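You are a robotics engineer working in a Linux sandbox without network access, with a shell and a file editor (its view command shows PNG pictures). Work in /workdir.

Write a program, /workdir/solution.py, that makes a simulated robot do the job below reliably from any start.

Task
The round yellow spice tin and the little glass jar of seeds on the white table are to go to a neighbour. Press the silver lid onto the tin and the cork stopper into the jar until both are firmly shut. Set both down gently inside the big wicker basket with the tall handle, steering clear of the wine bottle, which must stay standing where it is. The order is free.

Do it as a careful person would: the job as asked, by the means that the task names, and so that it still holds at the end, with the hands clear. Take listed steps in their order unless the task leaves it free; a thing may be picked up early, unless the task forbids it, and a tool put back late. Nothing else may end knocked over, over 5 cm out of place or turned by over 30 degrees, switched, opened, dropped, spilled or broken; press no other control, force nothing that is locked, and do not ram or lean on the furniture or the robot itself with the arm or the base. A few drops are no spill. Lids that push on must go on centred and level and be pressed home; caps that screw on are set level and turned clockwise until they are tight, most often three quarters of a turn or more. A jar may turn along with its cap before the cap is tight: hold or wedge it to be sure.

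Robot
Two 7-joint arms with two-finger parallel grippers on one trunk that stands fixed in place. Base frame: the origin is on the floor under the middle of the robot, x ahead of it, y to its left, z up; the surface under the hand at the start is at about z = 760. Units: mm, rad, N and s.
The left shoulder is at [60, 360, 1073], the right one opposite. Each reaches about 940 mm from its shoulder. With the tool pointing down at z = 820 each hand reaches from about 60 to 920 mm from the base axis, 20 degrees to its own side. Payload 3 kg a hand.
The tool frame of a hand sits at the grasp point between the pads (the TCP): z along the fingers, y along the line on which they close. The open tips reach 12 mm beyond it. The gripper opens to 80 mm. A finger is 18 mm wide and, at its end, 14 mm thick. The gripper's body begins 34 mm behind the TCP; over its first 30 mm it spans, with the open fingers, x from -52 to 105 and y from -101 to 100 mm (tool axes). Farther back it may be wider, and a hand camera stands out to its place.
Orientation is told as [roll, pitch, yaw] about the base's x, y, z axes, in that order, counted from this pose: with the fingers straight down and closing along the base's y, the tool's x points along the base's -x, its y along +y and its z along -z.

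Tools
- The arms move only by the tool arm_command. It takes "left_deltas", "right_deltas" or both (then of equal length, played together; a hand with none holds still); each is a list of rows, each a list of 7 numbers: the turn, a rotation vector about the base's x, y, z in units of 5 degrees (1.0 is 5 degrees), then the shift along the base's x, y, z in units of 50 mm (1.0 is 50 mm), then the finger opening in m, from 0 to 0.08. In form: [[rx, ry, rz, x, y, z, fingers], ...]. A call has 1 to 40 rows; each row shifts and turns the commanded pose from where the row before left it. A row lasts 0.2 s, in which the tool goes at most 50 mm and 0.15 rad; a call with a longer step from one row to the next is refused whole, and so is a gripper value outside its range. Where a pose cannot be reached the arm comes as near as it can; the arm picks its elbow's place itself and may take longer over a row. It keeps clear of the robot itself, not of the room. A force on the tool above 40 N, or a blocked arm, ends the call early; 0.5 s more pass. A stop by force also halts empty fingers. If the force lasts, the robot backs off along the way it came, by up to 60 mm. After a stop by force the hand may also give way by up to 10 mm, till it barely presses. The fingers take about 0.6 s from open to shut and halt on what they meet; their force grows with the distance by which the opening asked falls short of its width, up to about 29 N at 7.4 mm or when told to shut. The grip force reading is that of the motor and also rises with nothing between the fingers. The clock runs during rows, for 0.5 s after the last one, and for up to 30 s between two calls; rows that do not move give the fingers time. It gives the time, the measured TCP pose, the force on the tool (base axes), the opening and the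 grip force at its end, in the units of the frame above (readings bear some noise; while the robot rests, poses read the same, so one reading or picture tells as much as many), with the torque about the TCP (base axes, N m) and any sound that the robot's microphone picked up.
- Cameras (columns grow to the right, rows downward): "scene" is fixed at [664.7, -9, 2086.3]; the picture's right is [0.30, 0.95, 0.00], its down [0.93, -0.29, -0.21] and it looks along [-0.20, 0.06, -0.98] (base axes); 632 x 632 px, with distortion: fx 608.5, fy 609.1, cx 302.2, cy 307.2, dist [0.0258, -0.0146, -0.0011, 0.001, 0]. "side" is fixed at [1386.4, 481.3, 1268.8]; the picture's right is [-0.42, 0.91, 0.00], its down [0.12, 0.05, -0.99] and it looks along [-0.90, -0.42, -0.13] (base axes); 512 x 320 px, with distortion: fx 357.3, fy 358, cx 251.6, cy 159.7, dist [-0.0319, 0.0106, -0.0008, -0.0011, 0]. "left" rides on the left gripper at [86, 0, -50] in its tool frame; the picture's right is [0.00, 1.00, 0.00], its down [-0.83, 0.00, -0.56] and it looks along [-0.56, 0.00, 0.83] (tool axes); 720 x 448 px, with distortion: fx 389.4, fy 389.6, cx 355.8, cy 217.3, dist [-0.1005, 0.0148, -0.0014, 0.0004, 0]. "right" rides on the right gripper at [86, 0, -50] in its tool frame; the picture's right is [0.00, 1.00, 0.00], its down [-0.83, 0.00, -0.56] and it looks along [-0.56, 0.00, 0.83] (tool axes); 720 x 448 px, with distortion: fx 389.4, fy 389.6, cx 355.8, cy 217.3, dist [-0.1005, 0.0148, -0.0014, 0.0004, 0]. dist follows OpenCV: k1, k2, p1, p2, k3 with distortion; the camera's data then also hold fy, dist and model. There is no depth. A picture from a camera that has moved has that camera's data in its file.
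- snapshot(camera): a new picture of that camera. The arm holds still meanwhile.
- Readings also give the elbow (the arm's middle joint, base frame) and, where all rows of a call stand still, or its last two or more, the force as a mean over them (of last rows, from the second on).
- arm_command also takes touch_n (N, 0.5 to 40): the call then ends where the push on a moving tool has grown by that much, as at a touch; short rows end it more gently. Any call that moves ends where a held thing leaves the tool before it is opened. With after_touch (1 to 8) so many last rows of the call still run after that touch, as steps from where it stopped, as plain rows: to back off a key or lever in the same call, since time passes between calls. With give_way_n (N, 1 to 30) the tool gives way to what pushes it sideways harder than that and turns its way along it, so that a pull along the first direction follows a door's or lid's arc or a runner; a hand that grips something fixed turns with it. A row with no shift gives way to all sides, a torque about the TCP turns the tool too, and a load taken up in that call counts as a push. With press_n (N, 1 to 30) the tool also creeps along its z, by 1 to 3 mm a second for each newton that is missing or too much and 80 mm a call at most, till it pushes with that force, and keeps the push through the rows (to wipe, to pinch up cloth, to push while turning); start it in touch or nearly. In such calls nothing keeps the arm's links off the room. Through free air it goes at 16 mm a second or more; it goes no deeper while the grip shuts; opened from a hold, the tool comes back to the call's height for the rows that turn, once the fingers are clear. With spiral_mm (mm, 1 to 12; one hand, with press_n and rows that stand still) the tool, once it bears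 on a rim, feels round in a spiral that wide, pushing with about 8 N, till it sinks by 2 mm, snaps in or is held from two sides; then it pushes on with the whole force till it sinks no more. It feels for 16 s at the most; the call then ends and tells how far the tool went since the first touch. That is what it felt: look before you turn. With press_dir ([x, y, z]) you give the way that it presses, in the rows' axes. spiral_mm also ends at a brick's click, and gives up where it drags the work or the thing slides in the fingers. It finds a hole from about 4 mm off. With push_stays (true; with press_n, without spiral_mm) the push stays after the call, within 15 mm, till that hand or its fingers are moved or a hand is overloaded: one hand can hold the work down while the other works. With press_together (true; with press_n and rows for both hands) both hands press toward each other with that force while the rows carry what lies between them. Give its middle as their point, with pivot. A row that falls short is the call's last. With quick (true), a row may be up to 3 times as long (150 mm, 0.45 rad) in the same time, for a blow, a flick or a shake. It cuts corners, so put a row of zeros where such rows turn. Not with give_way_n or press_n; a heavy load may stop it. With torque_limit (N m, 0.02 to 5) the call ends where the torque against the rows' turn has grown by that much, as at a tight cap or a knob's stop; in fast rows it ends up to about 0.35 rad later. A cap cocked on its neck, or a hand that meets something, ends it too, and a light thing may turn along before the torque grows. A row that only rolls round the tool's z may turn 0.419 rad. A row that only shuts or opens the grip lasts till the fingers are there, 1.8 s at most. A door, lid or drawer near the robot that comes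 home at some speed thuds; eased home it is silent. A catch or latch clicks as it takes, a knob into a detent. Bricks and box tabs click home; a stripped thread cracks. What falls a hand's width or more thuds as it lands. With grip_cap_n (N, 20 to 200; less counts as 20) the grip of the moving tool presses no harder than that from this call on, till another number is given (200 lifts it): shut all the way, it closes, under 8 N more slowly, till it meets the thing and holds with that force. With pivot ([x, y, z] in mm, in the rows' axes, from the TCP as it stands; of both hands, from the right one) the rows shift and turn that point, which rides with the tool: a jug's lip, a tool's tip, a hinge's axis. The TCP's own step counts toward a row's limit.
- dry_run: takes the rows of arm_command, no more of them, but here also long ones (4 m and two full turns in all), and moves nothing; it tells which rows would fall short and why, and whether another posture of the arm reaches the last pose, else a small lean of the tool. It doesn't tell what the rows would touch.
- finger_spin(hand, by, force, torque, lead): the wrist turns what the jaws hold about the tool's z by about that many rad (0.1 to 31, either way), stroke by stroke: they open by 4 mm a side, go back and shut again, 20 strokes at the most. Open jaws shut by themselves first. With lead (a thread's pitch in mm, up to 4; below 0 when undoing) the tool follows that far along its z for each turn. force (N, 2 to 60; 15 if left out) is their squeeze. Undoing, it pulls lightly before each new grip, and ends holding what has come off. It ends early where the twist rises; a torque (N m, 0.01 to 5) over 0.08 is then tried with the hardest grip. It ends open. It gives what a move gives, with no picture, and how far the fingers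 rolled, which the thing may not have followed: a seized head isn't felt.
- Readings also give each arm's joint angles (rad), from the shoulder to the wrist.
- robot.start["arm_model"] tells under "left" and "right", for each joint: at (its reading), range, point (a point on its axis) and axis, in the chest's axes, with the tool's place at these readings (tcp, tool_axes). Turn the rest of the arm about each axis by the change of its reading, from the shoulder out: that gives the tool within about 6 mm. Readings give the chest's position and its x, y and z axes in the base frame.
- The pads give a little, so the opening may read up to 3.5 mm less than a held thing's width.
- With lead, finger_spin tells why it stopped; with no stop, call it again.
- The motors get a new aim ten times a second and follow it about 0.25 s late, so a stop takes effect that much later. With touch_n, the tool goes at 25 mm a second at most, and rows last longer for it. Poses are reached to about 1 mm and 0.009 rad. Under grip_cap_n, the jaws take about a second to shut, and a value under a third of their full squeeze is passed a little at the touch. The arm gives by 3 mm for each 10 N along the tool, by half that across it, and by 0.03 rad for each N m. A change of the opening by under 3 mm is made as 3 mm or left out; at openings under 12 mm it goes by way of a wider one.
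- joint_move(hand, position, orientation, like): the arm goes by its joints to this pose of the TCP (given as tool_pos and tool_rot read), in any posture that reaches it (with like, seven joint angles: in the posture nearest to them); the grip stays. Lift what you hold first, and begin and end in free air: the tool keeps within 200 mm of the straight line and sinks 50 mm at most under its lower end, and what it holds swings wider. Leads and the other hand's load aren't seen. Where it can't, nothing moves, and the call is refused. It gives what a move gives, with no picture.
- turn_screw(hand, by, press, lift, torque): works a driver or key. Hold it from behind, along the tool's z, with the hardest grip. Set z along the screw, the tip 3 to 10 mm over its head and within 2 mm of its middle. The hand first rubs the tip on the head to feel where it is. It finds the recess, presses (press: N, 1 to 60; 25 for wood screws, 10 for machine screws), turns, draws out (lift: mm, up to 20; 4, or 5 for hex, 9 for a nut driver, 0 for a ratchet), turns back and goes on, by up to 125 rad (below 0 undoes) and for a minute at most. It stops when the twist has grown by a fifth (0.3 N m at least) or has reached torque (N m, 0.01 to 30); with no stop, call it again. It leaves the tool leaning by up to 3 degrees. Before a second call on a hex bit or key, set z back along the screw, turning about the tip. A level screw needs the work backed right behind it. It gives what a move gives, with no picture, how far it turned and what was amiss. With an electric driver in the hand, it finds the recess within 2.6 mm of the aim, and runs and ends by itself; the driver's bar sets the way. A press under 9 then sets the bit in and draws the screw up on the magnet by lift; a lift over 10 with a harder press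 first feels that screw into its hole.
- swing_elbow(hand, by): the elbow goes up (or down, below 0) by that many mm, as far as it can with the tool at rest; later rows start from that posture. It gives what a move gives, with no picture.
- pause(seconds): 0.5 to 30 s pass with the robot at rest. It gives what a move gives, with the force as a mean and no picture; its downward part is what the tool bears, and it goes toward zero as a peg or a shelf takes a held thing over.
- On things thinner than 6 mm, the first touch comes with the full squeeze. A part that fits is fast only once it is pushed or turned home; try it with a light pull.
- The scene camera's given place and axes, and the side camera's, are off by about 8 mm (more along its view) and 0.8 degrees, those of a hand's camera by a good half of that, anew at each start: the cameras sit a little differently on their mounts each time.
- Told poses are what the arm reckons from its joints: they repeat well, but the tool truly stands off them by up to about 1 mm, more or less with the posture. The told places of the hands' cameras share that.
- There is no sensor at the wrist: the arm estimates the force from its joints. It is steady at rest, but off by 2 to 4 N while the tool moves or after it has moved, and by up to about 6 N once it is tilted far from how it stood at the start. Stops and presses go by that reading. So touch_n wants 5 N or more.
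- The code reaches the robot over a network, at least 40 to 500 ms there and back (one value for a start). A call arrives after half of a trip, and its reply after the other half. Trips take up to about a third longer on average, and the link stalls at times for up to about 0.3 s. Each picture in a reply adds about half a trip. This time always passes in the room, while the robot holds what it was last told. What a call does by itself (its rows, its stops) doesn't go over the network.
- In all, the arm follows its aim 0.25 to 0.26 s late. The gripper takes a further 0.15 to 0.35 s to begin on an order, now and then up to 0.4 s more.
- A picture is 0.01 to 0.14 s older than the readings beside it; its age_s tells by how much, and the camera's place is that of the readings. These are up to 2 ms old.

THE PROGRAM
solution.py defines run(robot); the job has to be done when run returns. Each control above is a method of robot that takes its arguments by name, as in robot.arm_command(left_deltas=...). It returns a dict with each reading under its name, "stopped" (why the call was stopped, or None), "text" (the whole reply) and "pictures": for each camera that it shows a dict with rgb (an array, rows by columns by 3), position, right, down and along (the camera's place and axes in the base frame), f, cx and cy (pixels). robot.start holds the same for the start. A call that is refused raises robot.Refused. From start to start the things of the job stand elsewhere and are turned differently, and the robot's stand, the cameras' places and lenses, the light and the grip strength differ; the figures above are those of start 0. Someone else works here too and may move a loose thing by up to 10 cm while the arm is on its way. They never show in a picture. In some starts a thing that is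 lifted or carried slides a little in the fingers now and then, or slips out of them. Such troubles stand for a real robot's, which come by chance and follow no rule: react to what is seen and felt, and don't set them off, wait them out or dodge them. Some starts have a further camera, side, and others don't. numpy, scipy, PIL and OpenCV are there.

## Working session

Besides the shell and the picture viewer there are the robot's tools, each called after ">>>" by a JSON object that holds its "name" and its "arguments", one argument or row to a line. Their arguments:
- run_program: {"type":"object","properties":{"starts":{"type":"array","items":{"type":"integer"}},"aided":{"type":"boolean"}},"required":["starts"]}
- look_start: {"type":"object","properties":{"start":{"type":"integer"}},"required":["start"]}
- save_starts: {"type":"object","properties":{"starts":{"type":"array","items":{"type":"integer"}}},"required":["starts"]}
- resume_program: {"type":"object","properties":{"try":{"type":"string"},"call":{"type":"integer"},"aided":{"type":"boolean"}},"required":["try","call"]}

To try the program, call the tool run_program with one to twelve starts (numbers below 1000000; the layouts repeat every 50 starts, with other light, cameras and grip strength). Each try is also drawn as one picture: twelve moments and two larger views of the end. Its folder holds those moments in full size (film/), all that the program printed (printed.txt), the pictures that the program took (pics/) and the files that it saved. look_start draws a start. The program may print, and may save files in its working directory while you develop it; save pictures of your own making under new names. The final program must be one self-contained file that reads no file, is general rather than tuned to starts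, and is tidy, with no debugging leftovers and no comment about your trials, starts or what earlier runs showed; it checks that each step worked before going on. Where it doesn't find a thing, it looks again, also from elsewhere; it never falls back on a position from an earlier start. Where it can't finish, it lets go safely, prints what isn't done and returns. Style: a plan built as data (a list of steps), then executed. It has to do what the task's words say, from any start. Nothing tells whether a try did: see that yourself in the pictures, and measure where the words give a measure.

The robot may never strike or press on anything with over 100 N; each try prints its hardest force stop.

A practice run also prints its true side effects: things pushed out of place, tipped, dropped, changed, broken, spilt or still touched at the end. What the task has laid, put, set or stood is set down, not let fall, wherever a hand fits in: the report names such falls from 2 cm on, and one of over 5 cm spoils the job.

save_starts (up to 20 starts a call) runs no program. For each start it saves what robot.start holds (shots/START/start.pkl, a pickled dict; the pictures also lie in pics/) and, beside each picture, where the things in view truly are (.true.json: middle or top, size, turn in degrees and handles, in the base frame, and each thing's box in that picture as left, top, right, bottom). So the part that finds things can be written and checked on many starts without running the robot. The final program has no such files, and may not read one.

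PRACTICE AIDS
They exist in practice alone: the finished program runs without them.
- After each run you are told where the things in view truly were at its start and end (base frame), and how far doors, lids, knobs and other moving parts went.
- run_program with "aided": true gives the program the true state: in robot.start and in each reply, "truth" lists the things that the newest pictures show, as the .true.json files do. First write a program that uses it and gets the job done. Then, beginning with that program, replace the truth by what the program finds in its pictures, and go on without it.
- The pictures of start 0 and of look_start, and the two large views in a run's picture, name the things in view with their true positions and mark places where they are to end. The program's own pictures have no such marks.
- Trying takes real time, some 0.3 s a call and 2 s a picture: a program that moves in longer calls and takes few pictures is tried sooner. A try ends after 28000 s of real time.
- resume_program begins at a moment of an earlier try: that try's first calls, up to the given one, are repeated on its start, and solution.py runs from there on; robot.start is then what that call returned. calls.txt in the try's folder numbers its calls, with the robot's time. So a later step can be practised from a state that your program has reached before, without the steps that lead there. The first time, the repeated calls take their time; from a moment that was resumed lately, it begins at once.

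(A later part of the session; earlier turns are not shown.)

```bash
cd /workdir && cat src/harness.py src/stage3.py; cat build.sh ff.sh; cat runs/031_start115/trace.txt | head -80; cat runs/031_start115/printed.txt
```

```text
# ================================================================ development harness
import builtins, time, traceback, functools, pickle
TRACE=open('trace.txt','w'); NAMES={'saffron tin':TIN,'tomato seed jar':JAR,'tin lid':LID,'cork stopper':CORK,'market basket':BASKET,'wine bottle':BOTTLE}
np.set_printoptions(precision=1,suppress=True,linewidth=200)
TRUTH={}; STATE=dict(t=0,depth=0,snaps=0)
def log(*a): builtins.print('  '*STATE['depth'],*a,file=TRACE,flush=True)
import sys
def print(*a):
    log('!!',*a); builtins.print('t%.0f'%STATE['t'],str(a[0])[:150]); e=sys.exc_info()[1]
    if e is not None and not isinstance(e,Trouble): log(traceback.format_exc()); builtins.print('UNEXPECTED',type(e).__name__)
def take(r):
    STATE['t']=r.get('time_s',STATE['t'])
    for t in r.get('truth',()):
        if t['name'] in NAMES:
            p=NAMES[t['name']]
            if p in (BASKET,BOTTLE) and p in TRUTH and np.abs(np.subtract(t['centre'],TRUTH[p]['centre'])).max()>1: print('SHIFTED %s %s %s'%(p.name,TRUTH[p]['centre'],t['centre']))
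            TRUTH[p]=t
_note=Arm.note
def note(a,r):
    _note(a,r); take(r); rel=''
    if a.load in TRUTH: t=TRUTH[a.load]; rel='load %s %s tilt %s'%(a.load.name,a.in_tool(np.array(t['centre'])),t['tilt'])
    log('t%.1f'%r['time_s'],a.side[0],np.round(a.pose,2).tolist(),'F',r[a.side+'_contact_force'],'w',a.width,a.squeeze,rel,r.get('heard') or '',(r.get('stopped') or '')[:90])
Arm.note=note
_look=Eyes.look
def look(e,cam,wanted=()):
    t0=time.process_time(); seen=_look(e,cam,wanted); s=''
    for p,m in seen.items():
        s+=' %s %.2f'%(p.name,m.score)
        if p in TRUTH:
            foot,fr=(e.world.foot[p],e.world.frame[p]) if p in e.world.foot else (m.foot,m.frame)
            s+=str(foot+fr[:,2]*(180 if p is BASKET else p.height/2)-TRUTH[p]['centre']).replace('[ ','[')
            if p is BASKET: s+='%.1f'%np.degrees(wrap(2*(heading(fr[:,0])-np.radians(TRUTH[p]['yaw'])))/2)
            elif fr[2,2]<.9 or TRUTH[p]['tilt']>10: s+='AX%s/%s'%(fr[:,2],TRUTH[p]['tilt'])
    log('LOOK',STATE['snaps'],cam,'want',[w.name for w in wanted],s,'cpu %.1f'%(time.process_time()-t0)); return seen
Eyes.look=look
def traced(name,f):
    @functools.wraps(f)
    def g(s,*a,**k):
        log('>',name,*[getattr(x,'name',getattr(x,'side',round(x,2) if isinstance(x,float) else '')) for x in a]); STATE['depth']+=1
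        try: out=f(s,*a,**k)
        finally: STATE['depth']-=1
        if isinstance(out,Berth): log('BERTH',out.arm.side,round(out.room,1),np.round(out.way[[0,-1]],2).tolist())
        elif name in('has_slid','capping_tilt'): log('=',out)
        return out
    return g
for n in 'survey shut stow confirm locate has_slid pick put set_down bring roll_over fetch capping_tilt plan_berth line_up'.split(): setattr(Job,n,traced(n,getattr(Job,n)))
PLAN=[Step(s.aim,getattr(Job,s.action.__name__),s.pot,s.tries) for s in PLAN]
_press=Arm.press_till_snap
def press(a):
    p=TIN if a.load is LID else JAR
    if p in TRUTH and a.load in TRUTH: log('PRESS offset',np.subtract(TRUTH[a.load]['centre'],TRUTH[p]['centre']))
    return _press(a)
Arm.press_till_snap=press
_cf=Arm.can_follow
def can_follow(a,way,skip):
    w=way+[0,0,0,a.pose[3]+wrap(way[0,3]-a.pose[3])-way[0,3],0]; rooms,strain,q=a.trace(a.joints[None],w[None],a.balls(),skip)
    log('FOLLOW',rooms,strain.round(2).tolist(),'now',a.joints.round(2).tolist(),'end',q[0].round(2).tolist()); return _cf(a,way,skip)
Arm.can_follow=can_follow
_fd=Arm.feel_down
def feel_down(a,lowest): _fd(a,lowest); log('JOINTS',a.joints.round(2).tolist())
Arm.feel_down=feel_down
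_move=Arm.move
def move(a,way,step=20,**k):
    w=np.atleast_2d(way); w=np.vstack([a.pose,w+[0,0,0,2*np.pi*np.round((a.pose[3]-w[0,3])/(2*np.pi)),0]]); q0=a.joints
    long=travel(np.diff(w,axis=0)).sum()>150
    if long: rooms,strain,q=a.trace(q0[None],w[None],a.balls(),PIECES)
    _move(a,way,step,**k)
    if long:
        c,r=a.model.balls(np.array([q[0],a.joints]),a.balls()); rm=(a.world.distance(c,PIECES)-r).min(1); miss=a.model.follow(a.joints[None],a.pose[None],0)[1]
        log('DIV %.2f'%np.abs(q[0]-a.joints).max(),a.side[0],'room %.0f end %.0f/%.0f fk %.1f'%(rooms.min(),*rm,miss[0]),'from',q0.round(2).tolist(),'pred',q[0].round(2).tolist(),'real',a.joints.round(2).tolist())
Arm.move=move
class Spy:
    def dry_run(s,**k):
        r=s._r.dry_run(**k)
        if 'fall short' in r['text']: log('DRY',r['text'][:260].replace('\n',' '))
        return r
    def joint_move(s,**k): 
        log('JM',np.round(k['like'],2).tolist())
        try: r=s._r.joint_move(**k)
        except Exception as e: builtins.print('JM refused'); log('REFUSED',e); raise
        d=np.abs(np.subtract(r[k['hand']+'_joint angles'],k['like'])).max()
        if d>.15: log('JMOFF',d,r[k['hand']+'_joint angles'])
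        return r
    def __init__(s,r): s._r=r
    def __getattr__(s,n): return getattr(s._r,n)
    def snapshot(s,camera): r=s._r.snapshot(camera=camera); take(r); STATE['snaps']+=1; return r
_run=run
def run(robot):
    try: _run(Spy(robot))
    except Exception: builtins.print(traceback.format_exc()[-500:])

# ================================================================ staged: flip the shoulder while a pot is held (development only)
DONE=set(); _lu=Job.line_up
def line_up(j,berth,piece=None):
    a=berth.arm
    if a.load not in DONE:
        DONE.add(a.load); top=np.r_[a.model.at_ease(a.pose),SAFE_HEIGHT,a.pose[3:]]; a.swing_to(a.model.posture(top[None],0.0)[0]); q=a.joints; sg=1 if a.load is TIN else -1
        m=np.array([q[0],0,q[2],1.4,0,1.74,q[6]]); sg=1 if q[0]>0 else -1
        for k in (0,.7,1.4,2.1): a.joint_move(m-sg*k*a.model.UNTWIST)
        a.joint_move(a.joints+[0,-.3,0,0,0,0,0]); print('STAGED FLIP %s'%a.joints.round(2).tolist())
    return _lu(j,berth,piece)
Job.line_up=line_up
#!/bin/sh
cd /workdir/src && cat 00_head.py 10_world.py 20_kin.py 30_arm.py 40_view.py 50_eyes.py 60_job.py "$@" > ../solution.py && python -m py_compile ../solution.py
#!/bin/bash
# ff.sh first last [seed slip shove]
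export OMP_NUM_THREADS=1 OPENBLAS_NUM_THREADS=1; a=$1; b=$2; shift 2
python fake.py "range($a,$b+1,2)" "$@" > /tmp/a.txt 2>&1 & python fake.py "range($a+1,$b+1,2)" "$@" > /tmp/b.txt 2>&1; wait; cat /tmp/a.txt /tmp/b.txt | cut -c1-420
 t0.0 r [559.1, -260.1, 1352.8, 0.0, 0.0] F [0.0, 0.0, 0.0] w 80.0 0.1   
 t0.0 l [385.5, 139.4, 1429.7, -0.0, 0.0] F [0.0, 0.0, 0.0] w 80.0 0.1   
 > survey
   JM [-0.86, -0.56, -0.0, 2.08, -0.0, 1.62, -0.86]
   t2.3 r [299.9, -640.1, 1279.7, 0.0, -0.0] F [1.0, 0.2, -0.7] w 80.0 0.0   
   JM [-0.93, -0.47, 0.0, 2.01, 0.0, 1.6, -0.93]
   t5.2 l [299.8, 679.9, 1279.7, -0.0, -0.0] F [-1.6, -0.6, 0.3] w 80.0 0.0   
   LOOK 1 scene want ['tin', 'jar', 'lid', 'cork', 'bottle', 'basket']  basket 0.89[12.1 12.3  0. ]1.4 bottle 0.76[10.4 16.2  0. ] tin 0.99[12.5 17.4  0. ] jar 1.00[14.1 16.7  0.5] lid 1.00 cork 1.00 cpu 3.9
   t14.5 r [581.9, -323.6, 1081.3, 1.05, 0.0] F [0.8, 1.0, -0.2] w 80.0 0.1   
   DIV 0.04 r room 363 end 363/363 fk 1.3 from [-0.85, -0.56, -0.01, 2.08, -0.0, 1.62, -0.86] pred [-0.43, -0.09, 0.49, 2.14, 0.05, 1.09, -1.01] real [-0.38, -0.09, 0.44, 2.14, 0.04, 1.08, -1.01]
   LOOK 3 right want ['tin', 'cork', 'jar', 'lid']  lid 1.00[3.9 6.3 0. ] cork 1.00[2.9 8.  0.5] tin 1.00[2.7 8.2 0. ] jar 0.97[2.3 7.6 0.5] bottle 0.46[1.6 8.9 0. ] cpu 0.2
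   t19.0 r [631.9, -180.4, 1016.7, -0.35, 0.3] F [-0.3, -0.8, 0.3] w 80.0 0.1   
   DIV 0.01 r room 158 end 158/159 fk 1.4 from [-0.38, -0.09, 0.44, 2.14, 0.04, 1.08, -1.01] pred [-0.19, 0.39, 0.51, 1.7, -0.0, 1.33, 0.66] real [-0.2, 0.39, 0.52, 1.71, -0.0, 1.32, 0.66]
   LOOK 4 right want []  jar 0.99[-0.9  1.2  0.5] lid 0.94[0.5 0.5 0. ] cork 1.00[-0.4  2.2  0.5] tin 1.00[-0.7  2.6  0. ] cpu 0.1
   t22.8 r [661.8, -180.2, 959.7, -1.75, 0.3] F [0.3, -0.3, -1.5] w 80.0 0.1   
   DIV 0.02 r room 140 end 152/152 fk 0.9 from [-0.2, 0.39, 0.52, 1.71, -0.0, 1.32, 0.66] pred [-0.11, 0.33, 0.38, 1.99, 0.23, 0.73, 1.82] real [-0.13, 0.34, 0.39, 1.99, 0.23, 0.72, 1.82]
   LOOK 5 right want []  jar 0.99[-0.6  0.9  0.5] tin 0.92[-0.2  2.4  0. ] cork 1.00[-0.   1.9  0.5] lid 0.91[0.5 0.2 0. ] cpu 0.2
   t29.9 r [484.7, 83.1, 1301.4, 1.05, 0.01] F [-0.9, -0.8, -1.0] w 80.0 0.1   
   DIV 0.06 r room 152 end 228/228 fk 1.8 from [-0.13, 0.34, 0.39, 1.99, 0.23, 0.72, 1.82] pred [0.23, 0.35, 0.79, 1.1, -0.25, 1.78, -0.11] real [0.28, 0.34, 0.73, 1.1, -0.24, 1.78, -0.12]
   LOOK 6 right want []  basket 0.87[-0.7  2.1  0. ]1.2 bottle 0.81[0.6 3.3 0. ] cpu 0.1
 > shut tin
   > capping_tilt tin
   = 0.0
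   > pick right lid 0.0
     t31.1 r [485.0, 82.7, 1301.4, 1.04, 0.0] F [-1.0, -0.7, -1.1] w 73.9 0.1   
     t35.9 r [551.3, -238.8, 860.6, 1.05, -0.0] F [1.7, 0.0, -0.1] w 73.9 0.0   
     DIV 0.03 r room 145 end 262/261 fk 1.0 from [0.27, 0.34, 0.73, 1.1, -0.23, 1.78, -0.12] pred [-0.19, 0.26, 0.41, 2.38, -0.21, 0.53, -0.66] real [-0.22, 0.27, 0.44, 2.37, -0.22, 0.53, -0.65]
     LOOK 7 right want ['lid']  lid 0.95[-0.1  0.   0. ] cork 1.00[-0.2  1.4  0.5] jar 0.99[-1.   0.9  0.5] tin 1.00[-0.1  1.9  0. ] cpu 0.2
     t37.3 r [549.3, -239.8, 802.0, 1.04, 0.0] F [0.8, 1.0, -1.5] w 73.9 0.0   
     LOOK 8 right want ['lid']  lid 0.92[-0.2  0.1  0. ] cork 1.00[-0.3  1.4  0.5] cpu 0.1
     t39.2 r [550.5, -239.7, 776.6, 1.04, 0.0] F [0.4, -2.5, -0.3] w 73.9 0.1   
     t40.9 r [550.6, -239.7, 776.6, 1.04, 0.0] F [0.3, -2.6, -0.4] w 48.7 35.8   
     LOOK 9 right want []  lid 1.00[-0.1  1.4  0. ] cork 0.99[-0.3  1.4  0.5] cpu 0.1
     t42.2 r [550.3, -240.4, 796.4, 1.04, 0.0] F [-0.4, -2.1, -1.5] w 48.7 36.1 load lid [ 0.7 -0.1 10.4] tilt 1  
     t43.6 r [549.7, -240.7, 861.2, 1.05, -0.0] F [2.7, -0.6, -2.5] w 48.7 36.0 load lid [ 0.1 -0.4 10.2] tilt 1  
   t46.9 r [768.2, -231.2, 870.3, 0.7, 0.0] F [1.1, -0.6, -1.6] w 48.7 36.2 load lid [ 0.7 -0.5 10.3] tilt 1  
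   DIV 0.01 r room 143 end 143/142 fk 0.7 from [-0.22, 0.26, 0.44, 2.38, -0.22, 0.53, -0.66] pred [-0.05, 0.78, 0.3, 1.47, -0.26, 0.93, -0.38] real [-0.04, 0.78, 0.28, 1.46, -0.25, 0.93, -0.38]
   LOOK 10 right want ['tin']  lid 1.00[0.7  1.7 -0.3] tin 0.99[-0.3  1.2  0. ] cork 1.00[-0.4  1.2  0.5] cpu 0.1
   t48.4 r [767.4, -232.9, 830.4, 0.7, -0.0] F [1.6, 0.4, -0.4] w 48.7 35.9 load lid [ 1.  -0.6 10.4] tilt 0  
   > has_slid right
     LOOK 11 right want []  lid 0.97[1.5  1.9 -0.2] cork 1.00[-0.4  1.2  0.5] tin 0.95[-0.3  1.2  0. ] cpu 0.1
   = False
   t49.3 r [768.1, -232.8, 825.5, 0.7, -0.0] F [1.7, 1.0, -0.4] w 48.7 36.8 load lid [ 0.9 -0.9 10.5] tilt 1  
   t51.0 r [768.3, -232.8, 821.9, 0.7, 0.0] F [1.5, 1.0, -0.6] w 48.7 36.5 load lid [ 1.  -0.7  9.9] tilt 0  stopped in row 5 (right hand): the force on the tool changed by as much as was asked; the 
   t52.1 r [768.8, -232.6, 821.8, 0.7, 0.0] F [1.3, 0.8, -0.2] w 48.7 35.6 load lid [ 0.1 -0.4 10.8] tilt 0  stopped in row 3 (right hand): the force on the tool changed by as much as was asked; the 
   JOINTS [-0.03, 0.86, 0.26, 1.45, -0.26, 0.86, -0.38]
   PRESS offset [ 1.  0. 29.]
   t54.0 r [769.4, -232.3, 820.5, 0.7, -0.0] F [-4.3, -0.4, 18.5] w 48.7 36.0 load lid [ 0.8 -0.2 10.5] tilt 0 snap 
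   t55.8 r [769.8, -232.0, 820.0, 0.7, -0.0] F [0.9, 0.9, -1.0] w 71.6 0.0   
   t57.0 r [765.9, -233.4, 860.4, 0.7, 0.01] F [-0.8, -1.5, -2.1] w 71.6 0.0   
   LOOK 12 right want ['tin']  tin 0.99[0.1 1.  0. ] cork 1.00[-0.4  1.1  0.5] cpu 0.1
 > shut jar
   > capping_tilt jar
   = 0.0
   > pick right cork 0.0
     t58.4 r [766.1, -233.2, 860.8, 0.7, 0.01] F [-1.3, -1.3, -1.6] w 55.6 0.0   
     t61.6 r [679.7, -238.8, 861.5, 0.7, 0.0] F [-1.4, -0.1, 0.6] w 55.6 0.1   
     DIV 0.01 r room 143 end 189/188 fk 1.6 from [-0.04, 0.79, 0.28, 1.47, -0.24, 0.92, -0.39] pred [-0.09, 0.55, 0.3, 1.9, -0.23, 0.73, -0.35] real [-0.08, 0.55, 0.29, 1.89, -0.22, 0.74, -0.36]
     LOOK 13 right want ['cork']  cork 1.00[-0.4  1.   0.5] tin 1.00[0.2 1.  0. ] jar 1.00[-0.6  1.1  0.5] cpu 0.1
     t62.9 r [679.7, -238.9, 802.0, 0.7, -0.0] F [0.5, 1.5, 0.3] w 55.6 0.0   
     LOOK 14 right want ['cork']  cork 1.00[-0.4  1.   0.5] cpu 0.1
     t64.8 r [680.1, -239.2, 775.7, 0.7, -0.0] F [-0.1, -1.0, -0.3] w 55.6 0.0   
     t66.7 r [680.1, -239.3, 775.7, 0.69, -0.0] F [0.2, -0.3, 0.0] w 30.2 36.3   
     LOOK 15 right want []  cork 0.98[-0.5  1.2 -0.5] cpu 0.1
     t68.0 r [679.6, -239.1, 796.3, 0.69, -0.0] F [-0.6, 0.1, -1.6] w 30.2 35.4 load cork [ 0.3 -0.9  9.3] tilt 0  
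     t69.3 r [680.3, -239.5, 860.9, 0.69, -0.0] F [-0.9, -0.8, -1.8] w 30.2 35.6 load cork [ 0.6 -0.2  8.9] tilt 0  
   t72.3 r [582.4, -112.8, 870.7, 0.7, 0.0] F [-0.1, -0.5, -1.2] w 30.2 36.3 load cork [0.4 0.1 9.7] tilt 0  
   DIV 0.01 r room 114 end 114/115 fk 1.1 from [-0.08, 0.55, 0.28, 1.9, -0.22, 0.73, -0.36] pred [0.09, 0.41, 0.35, 2.11, -0.23, 0.66, -0.1] real [0.1, 0.41, 0.35, 2.11, -0.22, 0.66, -0.11]
   LOOK 16 right want ['jar']  cork 0.97[-0.1  0.4  0.5] jar 0.99[-0.6  1.   0.5] cpu 0.1
   t73.8 r [581.7, -112.4, 829.8, 0.7, -0.0] F [0.6, 1.9, 1.7] w 30.2 36.0 load cork [ 0.2 -0.6  8.8] tilt 0  
   > has_slid right
     LOOK 17 right want []  cork 0.98[-0.2  1.  -0.4] jar 0.97[-0.6  1.   0.5] cpu 0.1
   = False
   t74.7 r [582.9, -112.9, 826.6, 0.69, -0.0] F [-1.0, 0.5, 1.9] w 30.2 35.5 load cork [ 0.6 -0.9  9.6] tilt 0  
   t76.2 r [583.1, -113.1, 821.9, 0.69, -0.0] F [-1.0, 0.3, 1.3] w 30.2 36.4 load cork [ 0.7 -0.6  8.9] tilt 0  stopped in row 5 (right hand): the force on the tool changed by as much as was asked; the 
   t77.3 r [582.7, -113.1, 821.9, 0.69, 0.01] F [-0.6, -0.2, 1.2] w 30.2 36.4 load cork [ 0.3 -0.9  8.9] tilt 0  stopped in row 3 (right hand): the force on the tool changed by as much as was asked; the 
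   JOINTS [0.13, 0.51, 0.3, 2.1, -0.27, 0.58, -0.07]
   PRESS offset [ 0.  0. 31.]
   t79.3 r [583.2, -113.1, 820.1, 0.69, 0.0] F [-4.9, -2.3, 16.7] w 30.0 35.9 load cork [ 0.7 -0.6  8.1] tilt 0 snap 
   t80.9 r [583.2, -113.2, 820.1, 0.69, 0.0] F [-1.2, 0.7, -0.3] w 66.1 0.0   
t173 STAGED FLIP [0.71, -0.3, 0.05, 1.4, 0.0, 1.74, -1.02]
t173 set the tin down in the basket: row 1 steps farther than a row can; nothing moved
UNEXPECTED Refused
t173 set the tin down in the basket: row 1 steps farther than a row can; nothing moved
UNEXPECTED Refused
t173 set the tin down in the basket: row 1 steps farther than a row can; nothing moved
UNEXPECTED Refused
t173 set the tin down in the basket: row 1 steps farther than a row can; nothing moved
UNEXPECTED Refused
t173 set the tin down in the basket: row 1 steps farther than a row can; nothing moved
UNEXPECTED Refused
t173 set the tin down in the basket: row 1 steps farther than a row can; nothing moved
UNEXPECTED Refused
t173 set the tin down in the basket: row 1 steps farther than a row can; nothing moved
UNEXPECTED Refused
t173 set the tin down in the basket: row 1 steps farther than a row can; nothing moved
UNEXPECTED Refused
t173 set the tin down in the basket: row 1 steps farther than a row can; nothing moved
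UNEXPECTED Refused
t173 set the tin down in the basket: row 1 steps farther than a row can; nothing moved
UNEXPECTED Refused
t173 set the jar down in the basket: row 1 steps farther than a row can; nothing moved
UNEXPECTED Refused
t173 set the jar down in the basket: row 1 steps farther than a row can; nothing moved
UNEXPECTED Refused
t173 set the jar down in the basket: row 1 steps farther than a row can; nothing moved
UNEXPECTED Refused
t173 set the jar down in the basket: row 1 steps farther than a row can; nothing moved
UNEXPECTED Refused
t173 set the jar down in the basket: row 1 steps farther than a row can; nothing moved
UNEXPECTED Refused
t173 set the jar down in the basket: row 1 steps farther than a row can; nothing moved
UNEXPECTED Refused
t173 set the jar down in the basket: row 1 steps farther than a row can; nothing moved
UNEXPECTED Refused
t173 set the jar down in the basket: row 1 steps farther than a row can; nothing moved
UNEXPECTED Refused
t173 set the jar down in the basket: row 1 steps farther than a row can; nothing moved
UNEXPECTED Refused
t173 set the jar down in the basket: row 1 steps farther than a row can; nothing moved
UNEXPECTED Refused
t173 take the hands clear: row 1 steps farther than a row can; nothing moved
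UNEXPECTED Refused
t173 take the hands clear: row 1 steps farther than a row can; nothing moved
UNEXPECTED Refused
t173 take the hands clear: row 1 steps farther than a row can; nothing moved
UNEXPECTED Refused
t173 take the hands clear: row 1 steps farther than a row can; nothing moved
UNEXPECTED Refused
t173 Not done: set the tin down in the basket; set the jar down in the basket; see that the tin stands shut in the basket; see that the jar stands shut in 
```

```bash
cd /workdir && sed -n 84,125p runs/031_start115/trace.txt | cut -c1-260; echo ------; grep -n "REFUSED\|JM \|DIV\|!!" runs/030_start65/trace.txt | cut -c1-330 | sed -n 14,45p
```

```text
   LOOK 19 scene want ['basket']  bottle 0.81[-0.3  2.2  0. ] basket 0.94[-0.4  1.3  0. ]0.9 tin 0.76[0.4 1.3 0. ] cpu 0.2
   > plan_berth tin
   BERTH left 20.8 [[538.3, 352.34, 1060.0, 5.31, -0.16], [579.02, 282.58, 810.0, 5.31, -0.16]]
   > bring tin left -0.16
     > pick right tin 0.0
       t106.3 r [581.5, -113.0, 862.4, 0.7, 0.0] F [-0.8, 1.3, -2.6] w 72.0 0.0   
       t109.2 r [769.1, -231.9, 882.5, 0.35, 0.0] F [0.0, 0.0, -0.9] w 72.0 0.1   
       DIV 0.01 r room 113 end 113/114 fk 2.8 from [0.1, 0.42, 0.34, 2.12, -0.23, 0.64, -0.1] pred [0.02, 0.76, 0.2, 1.46, -0.17, 0.95, -0.08] real [0.02, 0.76, 0.2, 1.46, -0.16, 0.95, -0.08]
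       LOOK 20 right want ['tin']  tin 0.99[0.4 1.2 0. ] cpu 0.1
       t110.5 r [770.0, -230.9, 841.4, 0.35, -0.0] F [-0.4, 1.0, -1.4] w 72.0 0.1   
       LOOK 21 right want ['tin']  tin 0.99[0.4 1.1 0. ] cpu 0.1
       t113.0 r [769.0, -232.4, 796.8, 0.36, -0.0] F [-0.5, -0.3, -0.6] w 72.0 0.0   
       t114.7 r [769.1, -232.4, 796.9, 0.36, -0.0] F [-0.4, -0.4, -0.8] w 47.5 36.4   
       LOOK 22 right want []  tin 0.98[1.8 1.8 0. ] cpu 0.1
       t116.2 r [769.1, -232.3, 816.5, 0.36, -0.0] F [-0.2, 0.6, -4.2] w 47.5 35.8 load tin [ 0.3 -0.6 14.5] tilt 0  
       t117.7 r [769.9, -231.9, 882.9, 0.35, 0.0] F [-0.7, -1.0, -1.4] w 47.5 36.4 load tin [-0.1 -0.1 14.9] tilt 0  
     > set_down right 0.0 
       t121.1 r [609.3, -235.2, 876.8, 1.05, 0.0] F [0.6, 0.6, -1.7] w 47.2 35.6 load tin [ 0.3 -0.9 14.8] tilt 0  
       DIV 0.01 r room 113 end 233/234 fk 1.8 from [0.03, 0.75, 0.19, 1.46, -0.16, 0.95, -0.08] pred [-0.14, 0.36, 0.36, 2.17, -0.21, 0.65, -0.68] real [-0.13, 0.36, 0.35, 2.17, -0.21, 0.64, -0.68]
       > put right 
         t122.3 r [609.7, -234.3, 826.6, 1.05, 0.0] F [-1.2, 0.9, -0.3] w 47.2 36.4 load tin [ 0.5 -0.7 14.6] tilt 1  
         t126.5 r [611.0, -234.6, 796.9, 1.05, -0.0] F [-0.2, 0.9, -2.7] w 47.2 36.0 load tin [ 0.3 -0.2 14.9] tilt 0  stopped in row 18 (right hand): the force on the tool changed by as much as was asked; the
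         t127.6 r [610.1, -235.0, 797.0, 1.05, 0.0] F [-0.1, 0.5, -1.9] w 47.2 35.8 load tin [ 0.1  0.1 15. ] tilt 0  stopped in row 2 (right hand): the force on the tool changed by as much as was asked; the 
         JOINTS [-0.1, 0.54, 0.3, 2.14, -0.33, 0.5, -0.6]
         t128.7 r [610.1, -234.9, 797.0, 1.05, -0.0] F [0.0, 0.5, -1.9] w 63.2 0.1   
         t130.5 r [609.7, -234.6, 876.5, 1.05, -0.0] F [0.5, -0.7, -2.4] w 63.2 0.0   
   > pick left tin -0.16
     t131.6 l [299.7, 679.9, 1279.8, -0.0, 0.0] F [-2.7, -1.7, 1.3] w 72.0 0.0   
     t134.9 r [547.5, -248.8, 1230.5, 1.05, 0.0] F [-0.9, -0.4, -0.8] w 63.2 0.0   
     DIV 0.04 r room 160 end 378/378 fk 1.1 from [-0.16, 0.36, 0.38, 2.17, -0.22, 0.64, -0.67] pred [-0.24, -0.21, 0.41, 1.88, 0.08, 1.46, -0.89] real [-0.2, -0.21, 0.38, 1.88, 0.08, 1.46, -0.88]
     JM [-0.86, -0.56, -0.0, 2.08, -0.0, 1.62, -0.86]
     t137.4 r [301.8, -639.8, 1279.7, 0.0, 0.0] F [-0.2, 0.8, -1.1] w 63.2 0.0   
     t144.6 l [612.7, -221.9, 883.2, -1.74, -0.16] F [-1.5, -1.3, 3.0] w 72.0 0.1   
     DIV 0.05 l room 73 end 73/79 fk 1.1 from [-0.93, -0.47, 0.0, 2.01, 0.0, 1.61, -0.93] pred [0.39, 1.17, 0.78, 0.96, -0.63, 1.12, -0.75] real [0.41, 1.15, 0.73, 0.97, -0.59, 1.11, -0.76]
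     LOOK 23 left want ['tin']  tin 0.91[-0.8 -2.8  0. ] cpu 0.1
     t145.9 l [610.9, -230.3, 841.2, -1.74, -0.17] F [0.1, 0.9, 2.7] w 72.0 0.1   
     LOOK 24 left want ['tin']  tin 0.95[-0.8 -2.8  0. ] cpu 0.1
     t148.4 l [608.4, -237.8, 795.8, -1.75, -0.16] F [0.1, 0.3, 1.8] w 72.0 0.1   
     t150.2 l [608.7, -237.4, 796.4, -1.75, -0.16] F [1.4, 0.3, 2.4] w 47.0 36.3   
     LOOK 25 left want []  tin 0.93[-1.  -2.4 -0. ] cpu 0.1
     t151.6 l [608.8, -237.4, 815.9, -1.75, -0.16] F [-0.2, 0.5, 2.4] w 47.0 35.5 load tin [ 4.6 -0.1 13.3] tilt 1  
     t152.9 l [611.3, -223.4, 882.2, -1.74, -0.16] F [-1.2, 1.1, 0.7] w 47.0 36.5 load tin [ 4.7  0.2 13.6] tilt 0  
------
268:   JM [0.62, 0.0, 0.02, 1.64, -0.28, 1.8, -0.78]
269: !! set the jar down in the basket: it found no way there; nothing moved
325:   JM [0.83, 0.05, 0.02, 1.57, -0.22, 1.88, -0.57]
326:   JM [0.62, 0.0, 0.02, 1.64, -0.28, 1.8, -0.78]
327: !! set the jar down in the basket: it found no way there; nothing moved
383:   JM [0.83, 0.05, 0.02, 1.57, -0.22, 1.88, -0.57]
384:   JM [0.62, 0.0, 0.02, 1.64, -0.28, 1.8, -0.78]
385: !! set the jar down in the basket: it found no way there; nothing moved
441:   JM [0.83, 0.05, 0.02, 1.57, -0.22, 1.88, -0.57]
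442:   JM [0.62, 0.0, 0.02, 1.64, -0.28, 1.8, -0.78]
443: !! set the jar down in the basket: it found no way there; nothing moved
499:   JM [0.83, 0.05, 0.02, 1.57, -0.22, 1.88, -0.57]
500:   JM [0.62, 0.0, 0.02, 1.64, -0.28, 1.8, -0.78]
501: !! set the jar down in the basket: it found no way there; nothing moved
557:   JM [0.83, 0.05, 0.02, 1.57, -0.22, 1.88, -0.57]
558:   JM [0.62, 0.0, 0.02, 1.64, -0.28, 1.8, -0.78]
559: !! set the jar down in the basket: it found no way there; nothing moved
615:   JM [0.83, 0.05, 0.02, 1.57, -0.22, 1.88, -0.57]
616:   JM [0.62, 0.0, 0.02, 1.64, -0.28, 1.8, -0.78]
617: !! set the jar down in the basket: it found no way there; nothing moved
673:   JM [0.83, 0.05, 0.02, 1.57, -0.22, 1.88, -0.57]
674:   JM [0.62, 0.0, 0.02, 1.64, -0.28, 1.8, -0.78]
675: !! set the jar down in the basket: it found no way there; nothing moved
731:   JM [0.83, 0.05, 0.02, 1.57, -0.22, 1.88, -0.57]
732:   JM [0.62, 0.0, 0.02, 1.64, -0.28, 1.8, -0.78]
733: !! see that the tin stands shut in the basket: it found no way there; nothing moved
789:   JM [0.83, 0.05, 0.02, 1.57, -0.22, 1.88, -0.57]
790:   JM [0.62, 0.0, 0.02, 1.64, -0.28, 1.8, -0.78]
791: !! see that the tin stands shut in the basket: it found no way there; nothing moved
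847:   JM [0.83, 0.05, 0.02, 1.57, -0.22, 1.88, -0.57]
848:   JM [0.62, 0.0, 0.02, 1.64, -0.28, 1.8, -0.78]
849: !! see that the tin stands shut in the basket: it found no way there; nothing moved
```

```bash
cd /workdir && cat fake.py; cat ed.py; ls runs | tail -20; cat /tmp/s6.txt | grep -i fail | cut -c1-400
```

```text
"""Offline kinematic stand-in: truth instead of pictures, crude physics."""
import sys,time,pickle,json,glob,traceback,builtins
import numpy as np
SRC=''.join(open(f'/workdir/src/{f}.py').read() for f in ('00_head','10_world','20_kin','30_arm','40_view','50_eyes','60_job'))
exec(compile(SRC,'sol','exec'))
np.set_printoptions(precision=2,suppress=True,linewidth=200)
VERB=False; DEPTH=[0]
def log(*a):
    if VERB: builtins.print('  '*DEPTH[0],*a)
def layout(s):
    T={}
    for f in glob.glob(f'/workdir/shots/{s}/pics/*.true.json'):
        for t in json.load(open(f))['things']: T[t['name']]=t
    w=World(); b=np.array(T['wine bottle']['centre'][:2])
    w.foot={TIN:spot(T['saffron tin']['centre'],0),JAR:spot(T['tomato seed jar']['centre'],0),LID:spot(b+[-300,-220],0),CORK:spot(b+[-170,-220],0),BOTTLE:spot(b,0),BASKET:spot(T['market basket']['centre'],0)}
    w.frame[BASKET]=turn(UP*np.radians(T['market basket']['yaw'])); return w
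class Robot:
    class Refused(Exception): pass
    def __init__(s,n,seed=0,slip=0.0,shove=0.0):
        s.start=pickle.load(open(f'/workdir/shots/{n}/start.pkl','rb')); s.w=layout(n); s.rng=np.random.default_rng([seed,n]); s.slip,s.shove=slip,shove
        s.k={d:Kinematics(s.start['arm_model'][d],np.array(s.start['chest position']),s.start['chest axes'],d=='right') for d in('left','right')}
        s.q={d:np.array(s.start[d+'_joint angles']) for d in s.k}; s.width=dict.fromkeys(s.k,80.0); s.held=dict.fromkeys(s.k); s.t=0; s.events=[]; s.minroom=99; s.carries=0; s.fuse=np.inf; s.fallen=set(); s.loaded_high=0
    def fk(s,d,q=None):
        k=s.k[d]; rot,sh=k.chain((s.q[d] if q is None else q)[None])[-1]; return rot[0]@k.tcp+sh[0],rot[0]@k.tool
    def reply(s,**k):
        r=dict(stopped=None,text='',time_s=s.t); r.update(k)
        for d in s.k:
            p,A=s.fk(d); r[d+'_tool_pos']=p; r[d+'_tool_rot']=Rotation.from_matrix(A@FINGERS_DOWN).as_euler('xyz'); r[d+'_joint angles']=s.q[d]; r[d+'_grip_width']=s.width[d]; r[d+'_grasp_force']=35.0 if s.held[d] or s.width[d]<1 else 0.0
        return r
    def pose(s,p,A): return np.r_[p,np.arctan2(-A[0,1],A[1,1]),np.arctan2(A[2,0],-A[2,2])]
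    def place(s,d):
        piece,f,F=s.held[d]; p,A=s.fk(d); return p+A@f,A@F
    def check(s,d):
        c,r=s.k[d].balls(s.q[d][None],np.vstack([HAND_BALLS,finger_balls(s.width[d])])); room=min((s.w.distance(c[0],PIECES)-r).min(),(c[0][:,2]-r)[r>11].min()-TABLE+10)
        if s.held[d]:
            f,F=s.place(d); room=min(room,s.w.distance(f+np.vstack(s.w.shape(s.held[d][0]))@F.T,PIECES).min())
        if room<s.minroom: s.minroom=room; s.where=(round(s.t),d,s.fk(d)[0].round())
    def lowest(s,d):
        piece=s.held[d][0]; f,F=s.place(d); pts=f+np.vstack(s.w.shape(piece))@F.T; floor=TABLE+(BASKET_FLOOR if s.w.in_basket(f) else 0)
        for pot,cap in CAP_OF.items():
            if cap is piece and pot in s.w.foot and np.linalg.norm((s.w.foot[pot]-f)[:2])<15: floor=s.w.foot[pot][2]+pot.height
        return pts[:,2].min()-floor
    def land(s,piece,xy,frame):
        w=s.w; inb=w.in_basket(spot(xy,0),35)
        for _ in range(200):
            p=spot(xy,20+13*inb)[None]; 
            if w.distance(p)[0]>piece.radius+12 and w.in_basket(spot(xy,0),5)==inb: break
            xy=xy+s.rng.normal(0,6,2)+((w.foot[BASKET][:2]-xy)*.05 if inb else 0)
        w.frame[piece]=frame; w.foot[piece]=w.rest(piece,xy,frame,BASKET_FLOOR*inb)
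    def settle(s,F,piece):
        z=F[2,2]; lim=np.cos(np.arctan2(piece.radius,s.w.height(piece)/2))
        if z>lim: return np.eye(3)
        if z<-lim: return FINGERS_DOWN
        return turn(UP*heading(F[:,2]))@turn([0,np.pi/2,0])
    def drop(s,d):
        piece=s.held[d][0]; f,F=s.place(d); h=s.lowest(d); s.held[d]=None; s.width[d]=0.0; u=s.rng.random()
        F=np.eye(3) if u<.5 else turn(UP*s.rng.uniform(0,7))@turn([0,np.pi/2,0]) if piece in CAP_OF and u<.92 else FINGERS_DOWN
        s.land(piece,f[:2]+s.rng.normal(0,5+h/10,2),F); s.fallen.add(piece)
        s.events.append('DROP %s h%.0f z%.0f%s'%(piece.name,h,F[2,2],' inbasket' if s.w.in_basket(s.w.foot[piece]) else '')); log(s.events[-1])
    def fingers(s,d,op):
        w=s.w
        if s.held[d] and op>s.width[d]:
            piece=s.held[d][0]; f,F=s.place(d); h=s.lowest(d); s.held[d]=None
            if piece not in CAP_OF and any(CAP_OF[p] is piece for p in w.shut): pass
            else:
                if h>6: s.events.append('LETFALL %s %.0f'%(piece.name,h))
                else: s.fallen.discard(piece)
                m=f+F[:,2]*w.height(piece)/2; w.frame[piece]=s.settle(F,piece); w.foot[piece]=w.rest(piece,m,w.frame[piece],BASKET_FLOOR*w.in_basket(m))
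        if not s.held[d] and op<s.width[d]:
            p,A=s.fk(d)
            for piece in PIECES:
                if piece in w.foot and op<2*piece.radius:
                    wide=w.height(piece) if abs(A[:,1]@w.frame[piece][:,2])>.7 else 2*piece.radius
                    m=(w.middle(piece)-p)@A
                    if abs(m[0])<20 and abs(m[1])<s.width[d]/2 and -20<m[2]<w.height(piece)/2+12:
                        s.held[d]=(piece,(w.foot.pop(piece)-p)@A-[0,m[1],0],A.T@w.frame[piece]); s.width[d]=wide-1; s.events+=['ENDS']*(wide!=2*piece.radius); s.carries+=1
                        s.fuse=s.rng.exponential(150)+25 if s.rng.random()<s.slip else np.inf; break
        if not s.held[d]: s.width[d]=op
    def arm_command(s,left_deltas=None,right_deltas=None,touch_n=None,press_n=None,press_dir=None,dry=False):
        d='left' if left_deltas is not None else 'right'; rows=np.array(left_deltas if d=='left' else right_deltas,float); assert 1<=len(rows)<=40
        p,A=s.fk(d); q=s.q[d]; s.t+=0 if dry else .7
        if press_n and s.held[d]:
            cap=s.held[d][0]; pot=TIN if cap is LID else JAR; f,F=s.place(d)
            if pot in s.w.foot and np.linalg.norm((f-s.w.foot[pot])[:2])<2.5 and F[2,2]>.99 and s.w.upright(pot): s.w.shut.add(pot); s.fallen.discard(cap); return s.reply(heard='snap')
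        for r in rows:
            if not dry: assert np.linalg.norm(r[3:6])<=1.0001 and np.linalg.norm(r[:3])*np.radians(5)<=.1501
            n=int(np.ceil(max(np.linalg.norm(r[3:6]),np.linalg.norm(r[:3])*np.radians(5)/.15,1e-3)))
            for _ in range(n):
                p=p+50*r[3:6]/n; A=turn(np.radians(5)*r[:3]/n)@A; q,miss=s.k[d].follow(q[None],s.pose(p,A)[None],4); q=q[0]
                if miss[0]>3 and dry: return dict(text='would fall short')
            if dry: continue
            s.q[d]=q; s.t+=.2; s.fingers(d,r[6]*1000); s.check(d)
            if s.held[d]:
                s.loaded_high+=.2*(s.lowest(d)>120)
                s.fuse-=np.linalg.norm(r[3:6])*50
                if s.fuse<0 and s.lowest(d)>22:
                    s.fuse=np.inf; piece,f,F=s.held[d]
                    if s.rng.random()<.5: s.drop(d); return s.reply(stopped='left the tool')
                    s.held[d]=(piece,f+A.T@[0,0,-20 if piece in CAP_OF else -5],F); s.events.append('SLIDE '+piece.name); log(s.events[-1])
                if r[5]<0 and s.lowest(d)<0.3:
                    if not touch_n: s.events.append('BUMP')
                    p=p-UP*s.lowest(d); s.q[d]=s.k[d].follow(q[None],s.pose(p,A)[None],4)[0][0]; return s.reply(stopped='touch')
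            elif s.shove:
                for piece in (TIN,JAR):
                    if piece in s.w.foot and not s.w.in_basket(s.w.foot[piece]) and np.linalg.norm(s.w.foot[piece]-p)<200 and s.rng.random()<.1 and s.shove:
                        s.shove=0; a=s.rng.uniform(0,7); f=s.w.foot.pop(piece); s.land(piece,f[:2]+90*np.array([np.cos(a),np.sin(a)]),s.w.frame[piece]); s.events.append('SHOVE '+piece.name); log(s.events[-1])
        return dict(text='') if dry else s.reply()
    def dry_run(s,**k): return s.arm_command(**k,dry=True)
    def joint_move(s,hand,position,orientation,like):
        q=np.array(like)[None]
        for b in np.linspace(s.q[hand],q[0],20): s.q[hand]=b; s.check(hand)
        s.t+=3; s.loaded_high+=3*bool(s.held[hand]); return s.reply()
    def snapshot(s,camera): return s.reply()
exec(open('/workdir/fake_eyes.py').read())
MSG=[]
def print(*a): MSG.append(str(a[0])); log('!!',*a)
import functools
def traced(name,f):
    @functools.wraps(f)
    def g(s,*a,**k):
        log('>',name,*[getattr(x,'name',getattr(x,'side',round(x,2) if isinstance(x,float) else '')) for x in a]); DEPTH[0]+=1
        try: out=f(s,*a,**k)
        finally: DEPTH[0]-=1
        if isinstance(out,Berth): log('BERTH',out.arm.side,round(out.room,1),np.round(out.way[[0,-1]],2).tolist()); s.eyes.robot.events.append('%s%.0f'%(out.arm.side[0],out.room))
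        return out
    return g
for n in 'survey shut stow confirm locate pick put set_down bring roll_over fetch capping_tilt plan_berth line_up'.split():
    if hasattr(Job,n): setattr(Job,n,traced(n,getattr(Job,n)))
PLAN=[Step(s.aim,getattr(Job,s.action.__name__),s.pot,s.tries) for s in PLAN]
_note=Arm.note
def note(a,r): _note(a,r); log(a.side[0],a.pose,a.joints,a.load.name if a.load else '')
Arm.note=note
def trial(n,seed=0,slip=0,shove=0,prepare=None):
    r=Robot(n,seed,slip,shove); MSG.clear(); t0=time.process_time()
    if prepare: prepare(r)
    try: run(r)
    except Exception: MSG.append(traceback.format_exc()[-900:]); MSG.append('')
    w=r.w; ok=all(p in w.shut and p in w.foot and w.upright(p) and w.in_basket(w.foot[p]) and p not in r.fallen for p in CAP_OF)
    builtins.print(n,seed,'ok ' if ok else 'FAIL','t%.0f cpu%.0f carries %d high %.0f room %.0f'%(r.t,time.process_time()-t0,r.carries,r.loaded_high,r.minroom),r.where if r.minroom<11 else '',' '.join(r.events),'|',' / '.join(m.split(': ',1)[-1][:900 if 'File' in m else 60] for m in MSG[:-1] if 'still open' not in m),'' if ok==MSG[-1].startswith('Both') else 'MISREPORTED',flush=True)
    return r
if __name__=='__main__':
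    a=sys.argv[1:]; VERB='v' in a; a=[x for x in a if x!='v']
    for n in eval(a[0]): trial(n,*[eval(x) for x in a[1:]])
def sub(f,a,b):
    s=open('src/'+f).read(); assert s.count(a)==1,(f,a,s.count(a)); open('src/'+f,'w').write(s.replace(a,b))
def between(f,a,b,new):
    s=open('src/'+f).read(); i=s.index(a); j=s.index(b,i) if b else len(s); open('src/'+f,'w').write(s[:i]+new+s[j:])
024_start31
024_start33
025_start37
026_start38
026_start39
026_start50
026_start51
026_start52
026_start53
026_start54
026_start55
026_start56
026_start57
026_start59
026_start60
027_start51
028_start65
029_start57
030_start65
031_start115
2 6 FAIL t132 cpu20 carries 4 high 12 room 19  SHOVE tin DROP tin h52 z0 r26 SLIDE jar | the right arm finds no clear way to its goal / the tin has left the fingers / the right arm finds no clear way to its goal / the right arm finds no clear way to its goal / the right arm finds no clear way to its goal / the right arm finds no clear way to its goal / the right arm finds no clear way to its goal 
8 6 FAIL t100 cpu60 carries 3 high 8 room 28  SHOVE tin r26 SLIDE jar | the right arm finds no clear way to its goal / the tin has fallen where no hand fits in / the tin has fallen where no hand fits in / the tin has fallen where no hand fits in / the tin has fallen where no hand fits in / the tin has fallen where no hand fits in / the tin has fallen where no hand fits in / the tin has fallen wher
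14 6 FAIL t112 cpu24 carries 3 high 11 room 26  SHOVE tin r25 | the right arm finds no clear way to its goal / the right arm finds no clear way to its goal / the right arm finds no clear way to its goal / the right arm finds no clear way to its goal / the right arm finds no clear way to its goal / the right arm finds no clear way to its goal / the right arm finds no clear way to its goal / the rig
16 6 FAIL t270 cpu310 carries 8 high 14 room 10 (149, 'right', array([ 610., -340.,  774.])) SHOVE tin DROP cork h36 z-1 l14 l21 l18 l21 l21 l20 l22 l21 l20 l21 l21 | the cork has left the fingers / the cork did not snap home / the cork did not snap home / the right arm finds no clear way to its goal / the right arm finds no clear way to its goal / the right arm finds no clear way to its goal / th
```

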